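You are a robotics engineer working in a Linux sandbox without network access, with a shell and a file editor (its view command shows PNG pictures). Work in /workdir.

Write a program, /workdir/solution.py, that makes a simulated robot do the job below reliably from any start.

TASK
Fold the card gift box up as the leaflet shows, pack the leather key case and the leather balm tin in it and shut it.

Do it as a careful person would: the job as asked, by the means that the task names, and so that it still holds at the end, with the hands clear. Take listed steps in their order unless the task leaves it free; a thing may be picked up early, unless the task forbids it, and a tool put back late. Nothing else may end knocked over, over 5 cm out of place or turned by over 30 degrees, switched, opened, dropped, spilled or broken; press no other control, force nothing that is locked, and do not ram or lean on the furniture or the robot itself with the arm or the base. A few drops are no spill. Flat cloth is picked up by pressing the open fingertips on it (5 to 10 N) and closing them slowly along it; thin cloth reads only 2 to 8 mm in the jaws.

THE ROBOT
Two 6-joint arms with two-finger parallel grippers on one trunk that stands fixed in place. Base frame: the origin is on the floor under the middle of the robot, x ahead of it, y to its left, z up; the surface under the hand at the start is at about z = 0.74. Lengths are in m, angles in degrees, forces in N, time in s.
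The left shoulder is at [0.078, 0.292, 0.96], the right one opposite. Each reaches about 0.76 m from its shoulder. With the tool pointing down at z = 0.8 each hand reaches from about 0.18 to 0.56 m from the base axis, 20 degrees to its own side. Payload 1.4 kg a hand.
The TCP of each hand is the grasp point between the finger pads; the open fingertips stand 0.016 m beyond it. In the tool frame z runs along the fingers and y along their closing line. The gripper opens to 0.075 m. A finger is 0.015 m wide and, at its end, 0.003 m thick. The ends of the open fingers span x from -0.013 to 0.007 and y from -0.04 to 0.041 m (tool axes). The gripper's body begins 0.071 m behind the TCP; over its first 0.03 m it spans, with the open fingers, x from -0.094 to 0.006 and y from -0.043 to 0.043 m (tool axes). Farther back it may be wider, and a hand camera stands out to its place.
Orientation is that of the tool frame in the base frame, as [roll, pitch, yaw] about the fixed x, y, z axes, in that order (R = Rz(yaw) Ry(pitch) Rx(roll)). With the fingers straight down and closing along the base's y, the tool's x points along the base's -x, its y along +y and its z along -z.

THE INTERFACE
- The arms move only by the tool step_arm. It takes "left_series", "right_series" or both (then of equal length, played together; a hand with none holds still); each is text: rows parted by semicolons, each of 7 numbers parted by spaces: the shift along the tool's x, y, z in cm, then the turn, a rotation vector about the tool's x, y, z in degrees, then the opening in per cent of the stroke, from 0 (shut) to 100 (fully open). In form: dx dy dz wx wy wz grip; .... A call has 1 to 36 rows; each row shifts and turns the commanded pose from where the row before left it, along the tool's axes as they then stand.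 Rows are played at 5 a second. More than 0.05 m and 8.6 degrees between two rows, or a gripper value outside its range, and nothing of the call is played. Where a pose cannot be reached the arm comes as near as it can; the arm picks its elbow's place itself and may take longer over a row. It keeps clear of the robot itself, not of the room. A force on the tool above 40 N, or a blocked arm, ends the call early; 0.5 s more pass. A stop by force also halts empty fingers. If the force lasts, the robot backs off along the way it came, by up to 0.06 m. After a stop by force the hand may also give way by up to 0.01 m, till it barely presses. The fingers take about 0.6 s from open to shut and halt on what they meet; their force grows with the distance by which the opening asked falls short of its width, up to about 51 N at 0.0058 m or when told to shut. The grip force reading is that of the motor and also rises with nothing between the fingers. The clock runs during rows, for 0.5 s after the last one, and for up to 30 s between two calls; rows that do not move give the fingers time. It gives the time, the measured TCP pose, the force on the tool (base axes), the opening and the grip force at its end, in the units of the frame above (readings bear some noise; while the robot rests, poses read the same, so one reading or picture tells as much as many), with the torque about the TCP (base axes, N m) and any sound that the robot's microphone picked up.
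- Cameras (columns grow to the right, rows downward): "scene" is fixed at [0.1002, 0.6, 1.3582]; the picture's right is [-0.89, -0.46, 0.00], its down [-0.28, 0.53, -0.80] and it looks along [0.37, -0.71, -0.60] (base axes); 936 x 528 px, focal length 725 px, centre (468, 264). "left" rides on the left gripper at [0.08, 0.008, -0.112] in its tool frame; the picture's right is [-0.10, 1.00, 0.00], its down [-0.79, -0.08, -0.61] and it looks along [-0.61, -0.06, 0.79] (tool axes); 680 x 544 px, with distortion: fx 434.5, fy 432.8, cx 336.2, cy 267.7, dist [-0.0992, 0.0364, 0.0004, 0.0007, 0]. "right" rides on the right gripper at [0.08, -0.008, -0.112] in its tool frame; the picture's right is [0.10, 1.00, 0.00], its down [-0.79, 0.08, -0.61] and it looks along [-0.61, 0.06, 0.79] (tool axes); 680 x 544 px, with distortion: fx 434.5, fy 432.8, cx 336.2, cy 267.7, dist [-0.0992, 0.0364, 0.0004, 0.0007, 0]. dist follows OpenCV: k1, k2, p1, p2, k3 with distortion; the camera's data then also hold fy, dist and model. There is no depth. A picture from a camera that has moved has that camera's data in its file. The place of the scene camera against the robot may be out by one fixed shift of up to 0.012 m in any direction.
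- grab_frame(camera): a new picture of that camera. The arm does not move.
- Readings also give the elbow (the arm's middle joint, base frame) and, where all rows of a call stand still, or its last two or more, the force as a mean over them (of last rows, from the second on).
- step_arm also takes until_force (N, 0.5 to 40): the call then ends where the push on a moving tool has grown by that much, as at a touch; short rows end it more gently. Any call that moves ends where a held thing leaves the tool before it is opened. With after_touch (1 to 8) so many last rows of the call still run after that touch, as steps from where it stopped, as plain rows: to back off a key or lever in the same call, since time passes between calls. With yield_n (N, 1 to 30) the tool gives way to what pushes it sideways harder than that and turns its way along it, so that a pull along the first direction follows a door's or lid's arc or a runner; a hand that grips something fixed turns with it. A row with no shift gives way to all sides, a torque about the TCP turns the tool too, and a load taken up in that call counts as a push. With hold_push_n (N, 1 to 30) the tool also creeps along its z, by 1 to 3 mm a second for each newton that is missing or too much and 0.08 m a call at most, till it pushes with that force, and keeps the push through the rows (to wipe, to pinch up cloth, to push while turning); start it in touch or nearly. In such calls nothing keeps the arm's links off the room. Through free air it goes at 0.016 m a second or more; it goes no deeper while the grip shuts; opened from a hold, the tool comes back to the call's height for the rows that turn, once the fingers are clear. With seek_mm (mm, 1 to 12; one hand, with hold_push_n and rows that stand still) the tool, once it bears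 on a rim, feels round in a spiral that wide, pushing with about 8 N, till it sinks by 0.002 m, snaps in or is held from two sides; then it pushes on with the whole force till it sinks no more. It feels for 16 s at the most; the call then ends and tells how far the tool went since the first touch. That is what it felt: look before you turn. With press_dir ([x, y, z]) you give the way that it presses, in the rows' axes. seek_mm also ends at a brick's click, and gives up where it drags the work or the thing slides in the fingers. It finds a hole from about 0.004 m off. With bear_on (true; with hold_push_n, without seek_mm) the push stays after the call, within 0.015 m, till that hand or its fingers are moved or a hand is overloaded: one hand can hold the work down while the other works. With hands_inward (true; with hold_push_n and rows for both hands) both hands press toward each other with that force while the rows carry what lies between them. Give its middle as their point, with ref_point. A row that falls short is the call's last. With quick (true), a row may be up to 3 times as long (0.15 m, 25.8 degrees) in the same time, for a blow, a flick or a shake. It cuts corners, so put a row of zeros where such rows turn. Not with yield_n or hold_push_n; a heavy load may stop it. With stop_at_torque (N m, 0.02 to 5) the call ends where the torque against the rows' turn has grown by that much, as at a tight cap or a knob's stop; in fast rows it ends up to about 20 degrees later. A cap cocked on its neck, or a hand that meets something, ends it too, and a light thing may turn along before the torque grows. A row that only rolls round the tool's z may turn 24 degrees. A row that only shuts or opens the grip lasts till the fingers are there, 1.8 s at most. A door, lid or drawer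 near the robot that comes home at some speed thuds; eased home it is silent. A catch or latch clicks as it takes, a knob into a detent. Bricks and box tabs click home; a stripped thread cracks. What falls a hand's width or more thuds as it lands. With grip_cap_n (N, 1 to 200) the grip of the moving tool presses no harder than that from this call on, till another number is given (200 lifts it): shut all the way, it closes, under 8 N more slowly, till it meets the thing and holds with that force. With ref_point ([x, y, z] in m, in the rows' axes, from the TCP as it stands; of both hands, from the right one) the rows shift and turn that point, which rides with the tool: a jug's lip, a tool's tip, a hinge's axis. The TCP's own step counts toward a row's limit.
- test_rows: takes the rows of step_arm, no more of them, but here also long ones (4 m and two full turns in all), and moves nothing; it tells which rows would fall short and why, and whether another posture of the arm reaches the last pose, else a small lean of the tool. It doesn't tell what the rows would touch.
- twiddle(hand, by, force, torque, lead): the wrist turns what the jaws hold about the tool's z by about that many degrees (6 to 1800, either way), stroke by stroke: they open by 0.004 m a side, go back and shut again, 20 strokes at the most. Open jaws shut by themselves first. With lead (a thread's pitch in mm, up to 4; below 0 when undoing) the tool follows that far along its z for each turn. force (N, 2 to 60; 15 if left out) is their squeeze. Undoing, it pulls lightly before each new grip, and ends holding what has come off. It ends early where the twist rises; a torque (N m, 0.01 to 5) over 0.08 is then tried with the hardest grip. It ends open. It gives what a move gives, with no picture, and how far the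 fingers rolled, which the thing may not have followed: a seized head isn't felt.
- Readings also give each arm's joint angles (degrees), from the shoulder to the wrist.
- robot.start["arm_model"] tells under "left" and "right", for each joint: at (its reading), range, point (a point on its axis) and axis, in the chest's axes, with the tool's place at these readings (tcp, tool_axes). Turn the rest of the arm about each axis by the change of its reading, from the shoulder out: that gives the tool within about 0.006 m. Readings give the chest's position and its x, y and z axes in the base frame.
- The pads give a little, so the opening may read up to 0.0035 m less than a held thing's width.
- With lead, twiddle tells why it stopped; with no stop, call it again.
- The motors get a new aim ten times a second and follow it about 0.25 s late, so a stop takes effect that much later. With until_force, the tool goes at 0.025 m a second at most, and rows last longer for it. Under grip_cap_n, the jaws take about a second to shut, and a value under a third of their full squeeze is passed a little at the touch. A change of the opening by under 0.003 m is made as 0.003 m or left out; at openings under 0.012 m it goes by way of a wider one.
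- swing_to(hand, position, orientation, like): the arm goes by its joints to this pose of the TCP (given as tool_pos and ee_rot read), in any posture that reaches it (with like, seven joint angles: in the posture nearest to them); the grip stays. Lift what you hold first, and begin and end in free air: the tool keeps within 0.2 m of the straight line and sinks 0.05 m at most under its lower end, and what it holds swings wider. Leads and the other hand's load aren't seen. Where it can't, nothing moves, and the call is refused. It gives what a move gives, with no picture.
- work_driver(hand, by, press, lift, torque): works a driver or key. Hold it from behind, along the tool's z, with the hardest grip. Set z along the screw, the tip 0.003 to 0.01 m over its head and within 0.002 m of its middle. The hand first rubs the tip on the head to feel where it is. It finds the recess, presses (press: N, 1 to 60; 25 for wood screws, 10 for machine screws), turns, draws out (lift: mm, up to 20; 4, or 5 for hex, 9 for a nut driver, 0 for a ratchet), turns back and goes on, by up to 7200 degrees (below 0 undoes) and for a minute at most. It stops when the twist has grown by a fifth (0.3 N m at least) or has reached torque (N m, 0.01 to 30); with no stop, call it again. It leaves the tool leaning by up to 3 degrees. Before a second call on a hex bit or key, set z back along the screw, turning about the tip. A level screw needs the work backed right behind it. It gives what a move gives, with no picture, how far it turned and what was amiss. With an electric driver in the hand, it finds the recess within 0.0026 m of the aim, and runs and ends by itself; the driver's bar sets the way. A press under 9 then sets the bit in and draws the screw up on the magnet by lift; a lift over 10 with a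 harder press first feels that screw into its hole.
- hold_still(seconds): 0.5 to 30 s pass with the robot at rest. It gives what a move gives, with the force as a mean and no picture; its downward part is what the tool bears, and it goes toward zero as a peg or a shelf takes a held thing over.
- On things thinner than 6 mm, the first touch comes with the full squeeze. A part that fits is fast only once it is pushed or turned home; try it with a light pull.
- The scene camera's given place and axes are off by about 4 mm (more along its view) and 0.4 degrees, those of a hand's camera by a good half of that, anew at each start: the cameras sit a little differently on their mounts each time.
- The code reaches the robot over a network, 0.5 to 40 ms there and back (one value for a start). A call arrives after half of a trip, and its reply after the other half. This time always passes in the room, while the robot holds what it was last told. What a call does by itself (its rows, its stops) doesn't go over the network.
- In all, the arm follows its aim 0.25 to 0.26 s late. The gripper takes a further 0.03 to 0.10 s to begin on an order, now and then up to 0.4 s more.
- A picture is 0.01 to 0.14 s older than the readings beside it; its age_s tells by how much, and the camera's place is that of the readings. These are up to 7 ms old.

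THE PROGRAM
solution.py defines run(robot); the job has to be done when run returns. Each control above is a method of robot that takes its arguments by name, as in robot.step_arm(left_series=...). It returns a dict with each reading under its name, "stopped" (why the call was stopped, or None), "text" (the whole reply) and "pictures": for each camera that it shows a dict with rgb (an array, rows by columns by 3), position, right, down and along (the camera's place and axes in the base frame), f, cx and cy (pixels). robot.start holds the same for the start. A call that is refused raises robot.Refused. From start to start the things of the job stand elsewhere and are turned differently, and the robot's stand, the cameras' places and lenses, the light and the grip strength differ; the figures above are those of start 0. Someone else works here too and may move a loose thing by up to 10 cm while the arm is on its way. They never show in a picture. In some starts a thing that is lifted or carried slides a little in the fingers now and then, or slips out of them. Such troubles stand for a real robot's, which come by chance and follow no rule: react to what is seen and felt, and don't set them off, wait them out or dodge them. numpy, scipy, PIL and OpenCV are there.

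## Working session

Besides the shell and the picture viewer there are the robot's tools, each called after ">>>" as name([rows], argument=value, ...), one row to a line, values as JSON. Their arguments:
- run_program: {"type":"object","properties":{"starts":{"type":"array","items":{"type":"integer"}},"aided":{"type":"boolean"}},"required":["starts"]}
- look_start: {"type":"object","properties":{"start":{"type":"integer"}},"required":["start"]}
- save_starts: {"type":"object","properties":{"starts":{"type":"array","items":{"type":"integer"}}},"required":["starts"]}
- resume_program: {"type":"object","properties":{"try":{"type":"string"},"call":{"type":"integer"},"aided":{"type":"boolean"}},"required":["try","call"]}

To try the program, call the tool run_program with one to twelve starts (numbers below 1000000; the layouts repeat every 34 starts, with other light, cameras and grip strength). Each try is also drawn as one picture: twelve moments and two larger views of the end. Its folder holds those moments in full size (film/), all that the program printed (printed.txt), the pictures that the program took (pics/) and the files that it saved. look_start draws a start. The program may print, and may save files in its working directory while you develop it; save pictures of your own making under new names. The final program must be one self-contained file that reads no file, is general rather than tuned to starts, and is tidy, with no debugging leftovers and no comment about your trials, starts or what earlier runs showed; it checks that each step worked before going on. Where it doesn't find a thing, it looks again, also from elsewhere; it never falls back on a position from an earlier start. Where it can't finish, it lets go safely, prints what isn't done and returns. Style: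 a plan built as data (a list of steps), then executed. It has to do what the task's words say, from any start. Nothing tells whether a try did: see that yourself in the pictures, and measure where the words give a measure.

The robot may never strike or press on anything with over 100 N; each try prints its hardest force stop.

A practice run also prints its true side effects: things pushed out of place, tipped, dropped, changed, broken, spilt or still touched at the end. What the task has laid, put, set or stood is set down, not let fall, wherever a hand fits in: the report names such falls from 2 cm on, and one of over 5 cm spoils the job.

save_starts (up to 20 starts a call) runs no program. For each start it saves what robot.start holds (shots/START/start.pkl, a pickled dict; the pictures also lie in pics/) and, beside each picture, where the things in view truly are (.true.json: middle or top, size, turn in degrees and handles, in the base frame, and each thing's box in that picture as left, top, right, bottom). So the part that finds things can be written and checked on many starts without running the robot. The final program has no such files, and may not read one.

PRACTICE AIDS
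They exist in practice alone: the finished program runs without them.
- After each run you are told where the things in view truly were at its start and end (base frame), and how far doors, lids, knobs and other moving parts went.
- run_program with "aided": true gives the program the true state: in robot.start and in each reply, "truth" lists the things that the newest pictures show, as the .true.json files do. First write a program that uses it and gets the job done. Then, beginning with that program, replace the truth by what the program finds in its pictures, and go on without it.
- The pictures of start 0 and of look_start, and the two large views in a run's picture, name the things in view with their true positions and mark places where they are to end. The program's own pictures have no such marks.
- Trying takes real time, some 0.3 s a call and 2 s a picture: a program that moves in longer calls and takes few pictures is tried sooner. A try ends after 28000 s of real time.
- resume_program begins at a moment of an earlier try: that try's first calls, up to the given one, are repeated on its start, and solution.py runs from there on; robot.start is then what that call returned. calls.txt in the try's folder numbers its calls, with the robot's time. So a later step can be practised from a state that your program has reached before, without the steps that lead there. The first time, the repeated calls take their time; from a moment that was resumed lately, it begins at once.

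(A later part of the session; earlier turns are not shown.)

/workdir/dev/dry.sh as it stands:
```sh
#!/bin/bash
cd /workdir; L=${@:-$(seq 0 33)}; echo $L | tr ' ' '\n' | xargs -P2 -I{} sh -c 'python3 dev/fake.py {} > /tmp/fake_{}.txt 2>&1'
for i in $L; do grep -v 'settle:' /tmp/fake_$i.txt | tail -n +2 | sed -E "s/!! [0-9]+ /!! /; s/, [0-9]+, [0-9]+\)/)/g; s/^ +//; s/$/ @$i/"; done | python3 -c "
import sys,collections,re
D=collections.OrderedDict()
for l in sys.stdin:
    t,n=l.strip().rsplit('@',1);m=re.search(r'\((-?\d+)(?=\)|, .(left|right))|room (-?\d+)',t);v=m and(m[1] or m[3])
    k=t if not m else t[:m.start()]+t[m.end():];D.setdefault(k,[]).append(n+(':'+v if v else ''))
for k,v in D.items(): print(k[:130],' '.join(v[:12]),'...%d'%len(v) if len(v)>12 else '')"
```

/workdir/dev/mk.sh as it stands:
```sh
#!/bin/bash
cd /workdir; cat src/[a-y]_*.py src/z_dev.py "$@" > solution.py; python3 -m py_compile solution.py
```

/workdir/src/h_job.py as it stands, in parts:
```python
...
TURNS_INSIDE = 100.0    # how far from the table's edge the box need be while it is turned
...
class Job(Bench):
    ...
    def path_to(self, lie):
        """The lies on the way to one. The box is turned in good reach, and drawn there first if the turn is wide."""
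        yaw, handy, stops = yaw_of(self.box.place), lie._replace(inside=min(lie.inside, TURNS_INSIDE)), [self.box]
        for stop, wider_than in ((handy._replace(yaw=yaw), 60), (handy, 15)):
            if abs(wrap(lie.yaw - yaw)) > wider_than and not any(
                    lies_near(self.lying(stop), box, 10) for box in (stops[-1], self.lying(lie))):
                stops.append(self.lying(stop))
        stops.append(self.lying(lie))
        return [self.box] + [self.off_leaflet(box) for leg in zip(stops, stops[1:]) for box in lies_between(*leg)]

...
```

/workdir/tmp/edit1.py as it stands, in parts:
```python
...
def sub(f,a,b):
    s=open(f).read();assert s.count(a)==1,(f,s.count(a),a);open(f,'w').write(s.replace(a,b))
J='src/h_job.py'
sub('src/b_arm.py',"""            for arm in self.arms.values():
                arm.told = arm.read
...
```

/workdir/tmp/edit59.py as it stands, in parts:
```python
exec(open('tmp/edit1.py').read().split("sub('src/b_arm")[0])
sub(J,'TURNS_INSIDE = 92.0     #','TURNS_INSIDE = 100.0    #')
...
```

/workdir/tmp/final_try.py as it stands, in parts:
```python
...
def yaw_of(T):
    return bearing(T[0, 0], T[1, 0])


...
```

```bash
cd /workdir && python3 - <<'E'
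exec(open('tmp/edit1.py').read().split("sub('src/b_arm")[0])
J='src/h_job.py'
sub(J,"""        yaw, handy, stops = yaw_of(self.box.place), lie._replace(inside=min(lie.inside, TURNS_INSIDE)), [self.box]
""","""        yaw, stops = yaw_of(self.box.place), [self.box]
        handy = lie._replace(inside=min(lie.inside, TURNS_INSIDE - 8 * min(self.attempt, 2)))
""")
E
sed -n 260,802p src/h_job.py
```

```text
        """The hand and the side that are best for each other as the blank lies, and the room that they have.

        A side that has been raised already goes first.
        """
        names = [name for name in SIDES if box.angles[name] > 10] or SIDES
        rooms = {(arm, name): self.roomiest(arm, self.ways_to_fold(box, name)[:18],
                                            lambda how: folding(box, name, how, peak), enough=20)[1]
                 for arm in (self.right, self.left) for name in names}
        best = max(rooms, key=lambda pair: min(rooms[pair], 20))
        return *best, rooms[best]

    def place_to_fold(self, peak):
        """The nearest lie of the blank that leaves ample room to fold a side, else the best; with the hand and its room."""
        x, y = self.box.place[:2, 3]
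        line, best = max(self.line, self.table.near + 92), (None, None, -np.inf)
        runs = [np.array([line + dx - x, to - y, 0]) for dx in (50, 30, 0, -30) for to in range(-200, 61, 65)]
        for run in sorted(runs, key=norm):
            box = self.off_leaflet(self.box.at(pose(run) @ self.box.place))
            arm, _, room = self.handiest_side(box, peak)
            if room > best[2]:
                best = box, arm, room
            if room >= 20:
                break
        return best

    def fold_first_side(self, peak):
        """Drags the blank to where a hand has room to fold one of its sides, and folds that."""
        arm, name, room = self.handiest_side(self.box, peak)
        for _ in range(5):
            if room > 12:
                break
            goal, arm_there, room_there = self.place_to_fold(peak)
            if room > max(3, room_there - 3):
                break
            self.drag(arm_there, (goal.place - self.box.place)[:3, 3])
            self.hover(arm_there, carry(self.box.place, (0, 30, 0)), height=180)
            if not self.look(arm_there, [self.box], (30, 5), {}):
                self.relocate((), arm_there)
            arm, name, room = self.handiest_side(self.box, peak)
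        self.fold_side(arm, name, peak)

    def fold_side(self, arm, name, peak):
        self.fold_up(arm, name, peak)
        self.box = self.box.bent({'front ear' + name[-1]: -10, 'back ear' + name[-1]: -10})

    def fold_second_side(self, lie, peak):
        if max(self.box.angles[name] for name in SIDES) < 75:
            self.fold_first_side(peak)
        self.bring(lie)
        self.fold_side(self.right, min(SIDES, key=self.box.angles.get), peak)

    def fold_on_lid(self, side, name, lie, peak):
        self.bring(lie, 35)
        self.fold_up(self.rig.arms[side], name, peak)

    # ------------------------------------------------------------ the ears

    def turn_ear(self, arm, name, how, peak):
        angle, rest = self.box.angles[name], KEPT * peak
        self.rig.play(self.travel(arm, by_top_edge(self.box, name, how, angle, CLEAR), 36))
        self.rig.settle(arm)
        self.rig.play(Way(arm).to(by_top_edge(self.box, name, how, angle), step=12).to(gap=0, rows=4))
        require(1 < arm.gap < 7, 'the %s is not between the fingers' % name)
        way = Way(arm)
        for bent in steps(angle, peak, 8):
            way.add(by_top_edge(self.box, name, how, bent))
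        self.rig.play(way.wait(2))
        self.rig.rest(5)
        way = Way(arm)
        for bent in steps(peak, rest, 8):
            way.add(by_top_edge(self.box, name, how, bent))
        self.rig.play(way.to(gap=30, rows=3).to(by_top_edge(self.box, name, how, rest, CLEAR), step=15))
        self.box = self.box.bent({name: rest})

    def turn_ears(self, side, ears, lie, spots, peak):
        """One hand pins the blank at one of the spots while the other turns two ears in."""
        def poses(name, how):
            return [by_top_edge(self.box, name, how, *at) for at in ((-10, CLEAR), (50, 0), (92, CLEAR), (peak, 0))]

        arm = self.rig.arms[side]
        self.bring(lie)
        self.inspect(arm, SIDES + ears * (self.attempt > 0), doubt=5)
        grips = {name: self.choose(arm, ways_across((0, 10, -10, 20, -20, 30)), lambda how: poses(name, how))
                 for name in ears if self.box.angles[name] < 78}
        holder = self.other(arm)
        self.pin(holder, [stance for spot in spots for stance in self.stances(holder, spot)],
                 [arm.aim.pose] + [T for name, how in grips.items() for T in poses(name, how)], 16)
        for name, how in grips.items():
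            self.turn_ear(arm, name, how, peak)
        self.unpin(holder)
        self.inspect(arm, ears)
        require(min(self.box.angles[name] for name in ears) > 75, 'an ear has sprung back')

    # ------------------------------------------------------------ the front wall

    @property
    def tabs_home(self):
        return self.rig.heard.count('click') >= 2

    @property
    def rolled_in(self):
        return self.box.angles['front'] > (64 if self.tabs_home else 75)

    def raise_front(self, lie):
        """One hand lifts the box so that the other gets under the front wall, then holds it down while that is raised."""
        arm, holder = self.left, self.right
        if self.box.angles['front'] > 28:
            return
        self.bring(lie, 40 if self.attempt else 125)
        self.inspect(holder)
        goal = self.lying(lie)
        how = self.choose(arm, ways_across((0, 10, 20, -10), (50, 25, 0)),
                          lambda how: [rolling(goal, how, front, 0)[0] for front in (0, 40, 75)])
        holds = [held for held in ways_across((0, 12, -12, 24), (0, 15, 30)) if fits_in('side-', held)]
        held = self.choose(holder, holds, lambda held: [
            pose(lift * Z) @ by_wall(box, 'side-', held) for box in (self.box, goal) for lift in (0, 50)],
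            [rolling(goal, how, 75, 10)[0]])
        self.take_wall(holder, 'side-', held)
        self.carry_box(holder, self.path_to(lie))
        under, outward = rolling(self.box, how, 0, 0)[0], -self.box.place[:3, 1]
        self.rig.play(Way(holder).by(50 * Z, push=0 * Z, step=15), self.travel(arm, pose(25 * outward + 8 * Z) @ under, 0),
                      carrying=True)
        self.rig.settle(arm)
        self.rig.play(Way(arm).to(pose(20 * outward) @ under, push=-1 * Z, rows=2).to(under, step=8).wait(1))
        self.rig.play(Way(holder).by(-50 * Z, step=12).to(push=-14 * Z, rows=3).wait(1))
        way = Way(arm)
        for front in steps(8, 75, 4.5):
            way.add(*rolling(self.box, how, front, 10))
        self.rig.play(way.wait(1))
        self.rig.rest(3)
        way = Way(arm)
        for front in steps(75, 40, 8):
            way.add(rolling(self.box, how, front, 0, (75 - front) / 2)[0], push=0 * Z)
        self.rig.play(way.to(way.last.pose @ shift(z=-70)))
        self.let_go(holder)
        self.box = self.box.bent({'front': 39})
        self.inspect(arm, ['front'])
        require(self.box.angles['front'] > 25, 'the front wall has not come up')

    def roll_over(self, arm, how):
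        """Pushes the front wall upright, rolls its upper part inward and shuts the fingers on both."""
        front, over = self.box.angles['front'], min(self.box.angles['top'] + self.box.angles['inner'], 95)
        frame, (T, gap, _) = self.box.crease('front'), rolling(self.box, how, front, over, 18)
        way = self.travel(arm, T @ shift(z=-70), gap).to(T, step=20).to(rolling(self.box, how, front, over)[0], step=8)
        for angle in steps(front, 90, 7):
            way.add(*rolling(self.box, how, angle, max(over, 5)))
        self.rig.play(way.wait(1))
        for start, end in ((max(over, 5), 100), (100, 125), (125, 150)):
            way = Way(arm)
            for angle in steps(start, end, 5):
                way.add(*rolling(self.box, how, 90, angle))
            self.box = self.box.bent({'front': 52, 'top': 0.3 * end, 'inner': 0.25 * end})
            self.rig.play(way.wait(1))
        require(arm.lack < 22, 'the fingers do not get down beside the wall')
        way = Way(arm).to(at_crease(frame, how, 0, -16, 5), 36, -1 * Z, rows=3).wait(3)
        for gap in (30, 24, 18, 12):
            way.to(at_crease(frame, how, 0, 2 - gap / 2, 5), gap, rows=2).wait(2)
        self.box = self.box.bent({'top': 45, 'inner': 65})
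        self.rig.play(way)

    def draw_down(self, arm, how):
        """Pinches the double wall and strokes down it, which draws the tabs into their slots."""
        frame = self.box.crease('front')
        for strokes in range(4):
            self.rig.play(Way(arm).wait(6, 0), grip_cap_n=28)
            if arm.gap > 11:
                arm.stay()
                self.rig.play(Way(arm).wait(3, arm.gap + 6).wait(6, 0), grip_cap_n=SQUEEZE)
            require(6 < arm.gap < 13, 'the inner wall is not between the fingers')
            if self.tabs_home or strokes == 3:
                break
            height = carry(inv(frame), arm.pose[:3, 3])[2]
            way = Way(arm).to(at_crease(frame, how, 0, -2.5, max(height - 11, 6)), push=-14 * Z, rows=3)
            self.rig.play(way.to(push=-29 * Z, rows=10).wait(6))
            arm.stay()
            self.rig.play(Way(arm).add(push=-22 * Z).to(push=-4 * Z, rows=3).wait(1).wait(4, 14).to(push=0 * Z, rows=2)
                          .to(at_crease(frame, how, 0, -3.5, 25), rows=3).wait(2))
        self.box = self.box.at(self.box.place @ shift(y=-3.5 - carry(inv(frame), arm.pose[:3, 3])[1]))
        self.rig.play(Way(arm).to(gap=30, push=0 * Z, rows=4).by(75 * Z), grip_cap_n=SQUEEZE)

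    def roll_front(self):
        """One hand pins the base while the other rolls the front wall over the ears, till its tabs hold it."""
        arm, holder = self.left, self.right
        if self.attempt:
            self.inspect(arm, FRONT, alike=[ROLLED_IN])
        else:
            self.rig.heard = ''
        if not self.rolled_in:
            how = self.choose(arm, ways_across((10, 0, 20, -10)), lambda how: [
                rolling(self.box, how, *angles)[0] for angles in ((40, 0), (90, 0), (90, 60), (90, 120), (90, 150))])
            self.rig.play(self.travel(arm, pose(-90 * self.box.place[:3, 1]) @ rolling(self.box, how, 90, 0)[0]))
            self.pin(holder, [((0, 49), yaw_of(self.box.place) + 90 + by, dip) for dip in (42, 38, 45) for by in (0, 8, -8)],
                     [rolling(self.box, how, 90, 150)[0]], 26)
            self.roll_over(arm, how)
            self.draw_down(arm, how)
            self.unpin(holder)
            self.inspect(arm, ['front'], alike=[ROLLED_IN])
        require(self.rolled_in, 'the front wall has sprung open')
        self.box = self.box.bent(ROLLED_IN)

    def lock_front(self):
        """Feels for the double wall with the fingers, then presses it home from above."""
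        arm, frame = self.left, self.box.crease('front')
        ways = [how for how in ways_across((0, 10, 20), [(0, 40, -40)[self.attempt % 3]]) if fits_in('front', how)]
        how = self.choose(arm, ways, lambda how: [at_crease(frame, how, 0, -4, up) for up in (6, 80)])
        self.rig.play(self.travel(arm, at_crease(frame, how, 0, -4, 70), 44).to(at_crease(frame, how, 0, -4, 25), step=12))
        self.draw_down(arm, how)
        T = at_crease(self.box.crease('front'), how, 0, -6, 54)
        self.rig.play(Way(arm).wait(3, 0).to(pose(12 * Z) @ T).wait(1))
        self.rig.settle(arm)
        self.rig.play(Way(arm).to(T, rows=3).to(push=-26 * Z, rows=10).wait(2))
        require(arm.lack < 12, 'the fingers have slipped off the wall')
        self.rig.rest(5)
        self.rig.play(Way(arm).to(push=0 * Z, rows=4).by(40 * Z))
        require(self.tabs_home, 'the tabs have not clicked home')

    # ------------------------------------------------------------ the back wall

    def raise_back(self, lie, then):
        """One hand rocks the box forward, the other backs the wall while the box comes down again."""
        def rocked(share, back=None):
            tilt = turn(X, 50 * (1 - share), np.array([0, -68, -CARD / 2]))
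            return level.at(level.place @ tilt).bent({'back': 92 * share if back is None else back})

        holder, arm = self.left, self.right
        if self.box.angles['back'] > 33:
            return
        self.inspect(holder)
        level = self.lying(lie)
        how = self.choose(arm, ways_across((0, 10, -10, 20, -20)), lambda how: [
            behind_wall(box, how) @ shift(z=-back) for box, back in (
                (rocked(0), 190), (rocked(0), 0), (rocked(1), 0), (rocked(1, 53), 0), (rocked(1, 53), 160))])
        self.box = self.box.bent({'back': BACK_RESTS})
        tipped = self.lying(then)
        holds = [held for held in ways_across((0, 12, -12, 24), (0, 30, -30)) if fits_in('front', held)]
        held = self.choose(holder, holds, lambda held: [
            by_wall(box, 'front', held) @ shift(z=-back)
            for box, back in ((self.box, CLEAR), (level, 0), (rocked(0), 0), (tipped, 0), (tipped, CLEAR))])
        self.box = self.box.bent({'back': level.angles['back']})
        self.take_wall(holder, 'front', held)
        self.carry_box(holder, self.path_to(lie))
        way, behind = Way(holder), behind_wall(rocked(0), how, 12)
        for share in steps(1, 0, 0.1):
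            way.add(by_wall(rocked(share, 0), 'front', held), push=-2 * Z)
        self.rig.play(way, self.travel(arm, behind @ shift(z=-190), 0), carrying=True)
        self.rig.play(Way(arm).to(behind))
        self.rig.settle(holder, arm, within=2)
        holding, pushing = Way(holder), Way(arm)
        for share in steps(0, 1, 0.045):
            box = rocked(share)
            push = 6 * share * box.panels()['back'][:3, 2]
            holding.add(by_wall(box, 'front', held), push=-push - (2 + 6 * share) * Z)
            pushing.add(behind_wall(box, how), push=push)
        self.rig.play(holding.wait(1), pushing.wait(1))
        self.rig.rest(5)
        way = Way(arm)
        for back in steps(90, 53, 7):
            way.add(behind_wall(rocked(1, back), how, (90 - back) / 4), push=0 * Z)
        self.rig.play(way.to(way.last.pose @ shift(z=-160)), Way(holder).to(push=-2 * Z, rows=4))
        self.box = level.bent({'back': BACK_RESTS})
        self.park(arm)
        self.carry_box(holder, self.path_to(then))
        self.let_go(holder)
        self.inspect(arm, ['back'], doubt=8)
        require(self.box.angles['back'] > 30, 'the back wall has not stayed up')

    def stand(self, lie):
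        self.inspect(self.left, ['back'], doubt=5)
        self.bring(lie)
        self.inspect(self.left, ['back'], doubt=5)
        require(self.box.resting == 'base', 'the box does not stand on its base')

    # ------------------------------------------------------------ the key case and the tin

    def clearance(self, name, T, gap=STROKE):
        """How far the fingertips of a hand that takes one thing stay from the other."""
        tips = np.vstack([filled(carry(T, finger)) for finger in hand_parts('left', gap)[:2]])
        return min([to_thing(other, place, tips[tips[:, 2] < TABLE + 26]).min(initial=99)
< truncated lines 279-282 >
... thing in which the fingers stay clear of the other one."""
        askews = (0, 30, -30, 60, -60, 90) if name == 'balm tin' else (0, 15, -15, 28, -28)
        grips = [(askew + flip, dip, roll) for dip in dips for roll in rolls for askew in askews for flip in (0, 180)]
        return [how for how in grips if self.clearance(name, around(self.things[name], how)) > 6]

    def draw_near(self, name):
        """Slides a thing toward the left shoulder, under the shut fingertips of the hand that reaches it best."""
        place, (length, width, height, _) = self.things[name], THINGS[name]
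        tops = [carry(place, (end * (length - width) / 2, 0, height + 3)) for end in (0, 1, -1)]
        run = 65 * unit((shoulder('left') - place[:3, 3]) * (1, 1, 0))
        touches = {arm: [hand_pose(top, homeward(arm, top) + by, dip)
                         for dip in (20, 35, 45, 51) for top in tops for by in (0, 20, -20)] for arm in (self.left, self.right)}
        arm = max(touches, key=lambda arm: min(self.roomiest(arm, touches[arm], lambda T: [T])[1], 12))
        T = self.choose(arm, touches[arm], lambda T: [T, pose(run) @ T])
        self.park(self.other(arm))
        self.rig.play(self.travel(arm, pose(12 * Z) @ T, 0).to(T, rows=2).to(push=-6 * Z, rows=3).by(run, step=10).wait(1)
                      .to(push=0 * Z, rows=3).by(30 * Z))
        self.things[name] = pose(run) @ place

    def within_reach(self, name):
        """Finds a thing, and draws it nearer till the left hand can take it."""
        place = self.find(name)
        for _ in range(2):
            if self.roomiest(self.left, self.grips_on(name), lambda how: [around(place, how)], enough=6)[1] < 6:
                self.draw_near(name)
                place = self.find(name)
        return place

    def take(self, name, how):
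        arm, place = self.left, self.things[name]
        self.rig.play(self.travel(arm, around(place, how, 35), STROKE))
        self.rig.settle(arm, within=1.5)
        self.rig.play(Way(arm).to(around(place, how), step=10).wait(1))
        require(arm.lack < 9, 'a finger has landed on the %s' % name)
        self.rig.play(Way(arm).to(gap=0, rows=6), grip_cap_n=25)
        require(abs(arm.gap - THINGS[name].width) < 9, 'the %s is not between the fingers' % name)

    def put_aside(self, name, x):
        """Slides a thing to the left, out of the way of the box; over the other one it is lifted."""
        arm, start = self.left, self.within_reach(name)
        if start[1, 3] > 340 and abs(start[0, 3] - self.table.near) > 45:
            return
        others = [(other, place) for other, place in self.things.items() if other != name]

        def free(place, margin):
            outline = carry(place, block(*np.outer(THINGS[name][:2], np.linspace(-0.5, 0.5, 5)), [0]))
            return all(to_thing(*other, outline).min() > margin for other in others)

        x, y = max(340, self.table.near + 55) + x, np.clip(self.table.left - 55, 345, 375)
        goals = [on_table(x + by, y, 0 if name == 'key case' else yaw_of(start)) for by in (0, 30, 60, 100, 150)]
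        goal = next((goal for goal in goals if free(goal, 18)), goals[-1])

        def ends(option):
            (askew, dip, roll), end = option
            square = 180 * round(askew / 180) if name == 'key case' else askew
            return around(start, (askew, dip, roll)), around(goal @ turn(Z, end), (square, dip, roll))

        option = self.choose(arm, [(how, end) for how in self.grips_on(name) for end in (0, 180, 25, -25, 155, -155)], ends)
        self.take(name, option[0])
        first, last = ends(option)
        clear = all(free(blend(start, goal @ turn(Z, 180 * round(wrap(yaw_of(start) - yaw_of(goal)) / 180)), share), 12)
                    for share in steps(0.15, 1, 0.1))
        lift = (3 if clear else 28) * Z
        self.things[name] = goal @ turn(Z, option[1])
        self.rig.play(Way(arm).by(lift, step=10).swing(pose(lift) @ last, step=20).to(last, step=10).wait(2), carrying=True)
        self.rig.play(Way(arm).to(gap=STROKE, rows=3).by(50 * Z), grip_cap_n=SQUEEZE)
        require(self.find(name)[1, 3] > 320, 'the %s has not come along' % name)

    def is_packed(self, name):
        x, y, _ = carry(inv(self.box.place), self.things[name][:3, 3])
        return abs(x) < 65 and abs(y) < 45

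    def pack(self, name, spot):
        """Lifts a thing over the wall and sets it down on a spot of the base, the key case with its length from front to back."""
        arm = self.left
        start = self.find(name)
        if self.is_packed(name):
            return
        goal = self.box.place @ shift(*spot, CARD / 2)
        grips = self.grips_on(name, (0, 10, 20, 30), (0,))

        def poses(option):
            how, end = option
            return [around(start, how), around(start, how, 64), around(goal, (end, *how[1:]), 62), around(goal, (end, *how[1:]))]

        option = self.choose(arm, [(how, end) for how in grips for end in (90, 270)], poses)
        self.take(name, option[0])
        _, lifted, above, down = poses(option)
        self.rig.play(Way(arm).to(lifted, step=20).swing(above, step=30), carrying=True)
        self.things[name] = goal @ turn(Z, 90)
        self.rig.settle(arm, within=1.5)
        self.rig.play(Way(arm).to(pose(5 * Z) @ down, step=15).to(down, push=-2 * Z, rows=3).wait(1), carrying=True)
        require(arm.lack < 12, 'the %s does not go in' % name)
        self.rig.play(Way(arm).to(gap=arm.gap + 10, push=0 * Z, rows=4).by(85 * Z, step=20), grip_cap_n=SQUEEZE)
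        self.find(name, CARD)
        require(self.is_packed(name), 'the %s is not in the box' % name)

    # ------------------------------------------------------------ shutting

    def on_arc(self, arm):
        """How far from the lid's hinge the fingertips are, and how far the lid under them has swung."""
        _, y, z = carry(inv(self.box.place), arm.pose[:3, 3]) - LID_HINGE
        return np.hypot(y, z), bearing(y, z) % 360 + 1.5

    def follow_lid(self, arm, radius):
        """Takes the box to have slid with the fingertips that rest on its lid. Returns how far the lid has swung."""
        _, y, z = carry(inv(self.box.place), arm.pose[:3, 3]) - LID_HINGE
        self.box = self.box.at(self.box.place @ shift(y=y + np.sqrt(max(radius**2 - z**2, 0))))
        return self.on_arc(arm)[1]

    def lowering(self, arm, degrees):
        """The hand's aim when the lid under it has swung on by so much."""
        tip = carry(self.box.place @ turn(X, degrees, LID_HINGE) @ inv(self.box.place), arm.aim.pose[:3, 3])
        return pose(tip, arm.aim.pose[:3, :3])

    def swing_lid(self, arm, how):
        outward, way = -self.box.place[:3, 1], Way(arm)
        for at in steps(BACK_RESTS, AJAR, 7):
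            push = np.interp(at, (40, 90, 150), (0, 1.5, 3.5)) * (sin(at) * outward + cos(at) * Z)
            way.add(on_lid(self.box, how, at), push=push)
        self.rig.play(way.wait(2))
        for _ in range(3):
            if self.on_arc(arm)[1] < AJAR - 3:
                self.rig.play(Way(arm).to(self.lowering(arm, min(AJAR - self.on_arc(arm)[1], 8)), rows=2).wait(1))
        require(abs(self.on_arc(arm)[1] - AJAR) < 9, 'the lid does not swing over')
        arm.stay()

    def tuck_flap(self, tucker, how, arm):
        """One hand bends the flap in behind the front wall, while the other presses the lid down till the flap is caught."""
        def lack():
            return (at_flap(self.box, how, swung, TUCKED) - tucker.pose)[:3, 3] @ -outward

        outward, (radius, swung) = -self.box.place[:3, 1], self.on_arc(arm)
        self.rig.play(Way(arm).add(push=0.6 * outward - 4 * Z),
                      Way(tucker).wait(2).to(push=0 * Z, rows=3).to(at_front(self.box, how, -68, 59, 48))
                      .to(at_front(self.box, how, -102, 66, 30)).to(at_flap(self.box, how, swung, 55, 16)))
        self.rig.settle(tucker, within=1.5)
        swung = self.follow_lid(arm, radius)
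        way = Way(tucker).to(at_flap(self.box, how, swung, 55), rows=2)
        for bent in steps(55, TUCKED, 7):
            way.add(at_flap(self.box, how, swung, bent), push=-np.interp(bent, (55, 85), (0, 4.5)) * outward)
        self.rig.play(way.wait(1), Way(arm).wait(2).to(push=2.5 * outward - 6.5 * Z, rows=6))
        for force in (8, 10, 12, 14, 16, 18):
            swung = self.follow_lid(arm, radius)
            for _ in range(2):
                if swung < 163 and lack() > 2.5:
                    self.rig.play(Way(tucker).by(-min(lack(), 8) * outward, rows=2).wait(1))
                    swung = self.follow_lid(arm, radius)
            if swung > 163:
                return radius
            require(lack() < 7, 'the flap does not bend in')
            arm.stay()
            self.rig.play(Way(arm).add(push=2.5 * outward - (force - 2) * Z)
                          .to(self.lowering(arm, 8), push=2.5 * outward - force * Z, rows=4).wait(1))
        require(self.follow_lid(arm, radius) > 161, 'the flap does not go in')
        return radius

    def shut(self):
        """One hand swings the lid over and presses it home; the other pins the box, then tucks the flap in."""
        tucker, arm = self.left, self.right
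        self.inspect(tucker, ['back', 'lid'], doubt=5)
        tuck = self.choose(tucker, ways_across((0, 10, -10, 20)), lambda how: [
            at_front(self.box, how, -62, 54, 45), at_flap(self.box, how, AJAR, 55, 16),
            at_flap(self.box, how, AJAR, TUCKED), at_front(self.box, how, -130, 110, 30)])
        how = self.choose(arm, ways_across((0, 10, -10, 20), (15, 0)), lambda how: [
            on_lid(self.box, how, BACK_RESTS, 20) @ shift(z=-100)] + [on_lid(self.box, how, at) for at in (BACK_RESTS, 90, 150, 180)])
        behind, above = on_lid(self.box, how, BACK_RESTS, 20), at_front(self.box, tuck, -62, 64, 45)
        self.rig.play(self.travel(tucker, above @ shift(z=-60), 0).to(above), self.travel(arm, behind @ shift(z=-100), 0))
        self.rig.settle(tucker)
        self.rig.play(Way(tucker).by(-10 * Z, rows=2).to(push=-16 * Z, rows=3), Way(arm).to(behind))
        self.swing_lid(arm, how)
        radius = self.tuck_flap(tucker, tuck, arm)
        swung = self.follow_lid(arm, radius)
        arm.stay()
        tucker.stay()
        self.rig.play(Way(tucker).wait(1).to(at_front(self.box, tuck, -75, 70, 25), rows=3)
                      .to(at_front(self.box, tuck, -130, 110, 30)),
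                      Way(arm).add(push=-7 * Z).wait(3).to(self.lowering(arm, 182 - swung), push=-11 * Z, rows=5).wait(2))
        self.rig.rest(5)
        self.follow_lid(arm, radius)
        self.rig.play(Way(arm).to(push=0 * Z, rows=5).by(30 * Z, step=8))
        self.box = self.box.bent({'back': 89, 'lid': 92, 'flap': 88})
        self.inspect(tucker, ['back', 'lid'], yaw_of(self.box.place))
        require(self.box.angles['back'] + self.box.angles['lid'] > 172, 'the lid has sprung open')

    # ------------------------------------------------------------ carrying out a plan

    def relieve(self, arm):
        arm.stay()
        arm.trim = np.zeros(6)
        self.rig.play(Way(arm).wait(2))

    def back_off(self, arm):
        way = Way(arm).wait(3, min(arm.gap + 25, STROKE) if arm.gap > 1 else 0)
        if self.box and arm.pose[2, 3] < TABLE + self.box.top:
            backs = np.linspace(60 + 130 * norm(arm.pose[:2, 2]), 0, 6)
            way.to(next((T for T in (arm.pose @ shift(z=-back) for back in backs) if self.room(arm, T) > 0), arm.pose))
        self.rig.play(way, grip_cap_n=SQUEEZE)

    def withdraw(self):
        """Lets go of whatever the hands hold or press, and takes them out of the way."""
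        for arm in (self.right, self.left):
            for act, hand in ((self.relieve, self.other(arm)), (self.relieve, arm), (self.back_off, arm), (self.park, arm)):
                try:
                    act(hand)
                except (Failure, self.rig.robot.Refused) as trouble:
                    print('While letting go: %s' % trouble)

    def carry_out(self, step):
        """Tries a step till it has worked, each time from what then shows. Tells whether it did."""
        for self.attempt in range(ATTEMPTS):
            try:
                if self.attempt and step.act is not Job.survey:
                    self.relocate(step.creases, self.left)
                step.act(self, **step.details)
                return True
            except (Failure, self.rig.robot.Refused) as trouble:
                print('Trying to %s: %s' % (step.what, trouble))
                self.withdraw()
        return False


# ---------------------------------------------------------------- the plan

# creases names those that the step may leave at any angle if it goes wrong.
Step = namedtuple('Step', 'what act details creases', defaults=[{}, ()])
ATTEMPTS = 6
FRONT_EARS, BACK_EARS = ('front ear+', 'front ear-'), ('back ear+', 'back ear-')
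ON_LID = Lie(-10, -60, 143, 92, 'back')

PLAN = [
    Step('find the blank, the leaflet and the things', Job.survey),
    Step('put the balm tin aside', Job.put_aside, dict(name='balm tin', x=0)),
    Step('put the key case aside', Job.put_aside, dict(name='key case', x=105)),
    Step('fold one side up', Job.fold_first_side, dict(peak=149), SIDES),
    Step('fold the other side up', Job.fold_second_side, dict(lie=Lie(0, -40, 128, 115), peak=149), SIDES),
    Step('turn the front ears in', Job.turn_ears, dict(
        side='left', ears=FRONT_EARS, lie=Lie(0, 75, 177, 50), spots=((0, 180), (0, 225), (0, 140)), peak=153), FRONT_EARS),
    Step('turn the back ears in', Job.turn_ears, dict(
        side='right', ears=BACK_EARS, lie=Lie(0, -135, 181, 50), spots=((0, -150), (0, -165)), peak=156), BACK_EARS),
    Step('raise the front wall', Job.raise_front, dict(lie=Lie(5, -30, 180, 60)), ('front',)),
    Step('roll the front wall over the ears', Job.roll_front, {}, ('front',)),
    Step('press its tabs home', Job.lock_front),
    Step('raise the back wall', Job.raise_back, dict(lie=Lie(0, 10, 180, 60), then=ON_LID), ('back',)),
    Step('fold the near wing', Job.fold_on_lid, dict(side='right', name='wing+', lie=ON_LID, peak=160), ('wing+',)),
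    Step('fold the far wing', Job.fold_on_lid, dict(side='right', name='wing-', lie=ON_LID, peak=160), ('wing-',)),
    Step('fold the flap', Job.fold_on_lid, dict(side='left', name='flap', lie=ON_LID, peak=104), ('flap',)),
    Step('stand the box on its base', Job.stand, dict(lie=Lie(0, 20, 180, 80)), ('back',)),
    Step('press the front wall square', Job.lock_front),
    Step('pack the key case', Job.pack, dict(name='key case', spot=(-36, 3))),
    Step('pack the balm tin', Job.pack, dict(name='balm tin', spot=(30, 3))),
    Step('shut the box', Job.shut, {}, ('back', 'lid')),
]


def run(robot):
    job = Job(robot)
    for number, step in enumerate(PLAN):
        if not job.carry_out(step):
            print('Not done: %s.' % '; '.join(later.what for later in PLAN[number:]))
            return
    job.withdraw()
```

```bash
cd /workdir && dev/mk.sh dev/all.py && cat dev/all.py && python3 -c "import ast;ast.parse(open('solution.py').read())" && tail -5 solution.py && timeout 500 dev/dry.sh 4 6 26 0 2>&1 | tail -30 | cut -c1-160
```

```text
RESUME={908:('050_start2',388),836:('050_start1',358),861:('050_start9',369),896:('050_start24',382)}
def experiment(robot):
    global ATTEMPTS
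    t=robot.start['t'];near=[v for k,v in RESUME.items() if abs(k-t)<2]
    ATTEMPTS=4
    assert near or t<1
    go(begin(robot,*(near[0] if near else())))
    global ATTEMPTS
    t=robot.start['t'];near=[v for k,v in RESUME.items() if abs(k-t)<2]
    ATTEMPTS=4
    assert near or t<1
    go(begin(robot,*(near[0] if near else())))
```

```bash
cd /workdir && cat dev/dry.sh
```

```text
#!/bin/bash
cd /workdir; L=${@:-$(seq 0 33)}; echo $L | tr ' ' '\n' | xargs -P2 -I{} sh -c 'python3 dev/fake.py {} > /tmp/fake_{}.txt 2>&1'
for i in $L; do grep -v 'settle:' /tmp/fake_$i.txt | tail -n +2 | sed -E "s/!! [0-9]+ /!! /; s/, [0-9]+, [0-9]+\)/)/g; s/^ +//; s/$/ @$i/"; done | python3 -c "
import sys,collections,re
D=collections.OrderedDict()
for l in sys.stdin:
    t,n=l.strip().rsplit('@',1);m=re.search(r'\((-?\d+)(?=\)|, .(left|right))|room (-?\d+)',t);v=m and(m[1] or m[3])
    k=t if not m else t[:m.start()]+t[m.end():];D.setdefault(k,[]).append(n+(':'+v if v else ''))
for k,v in D.items(): print(k[:130],' '.join(v[:12]),'...%d'%len(v) if len(v)>12 else '')"
```

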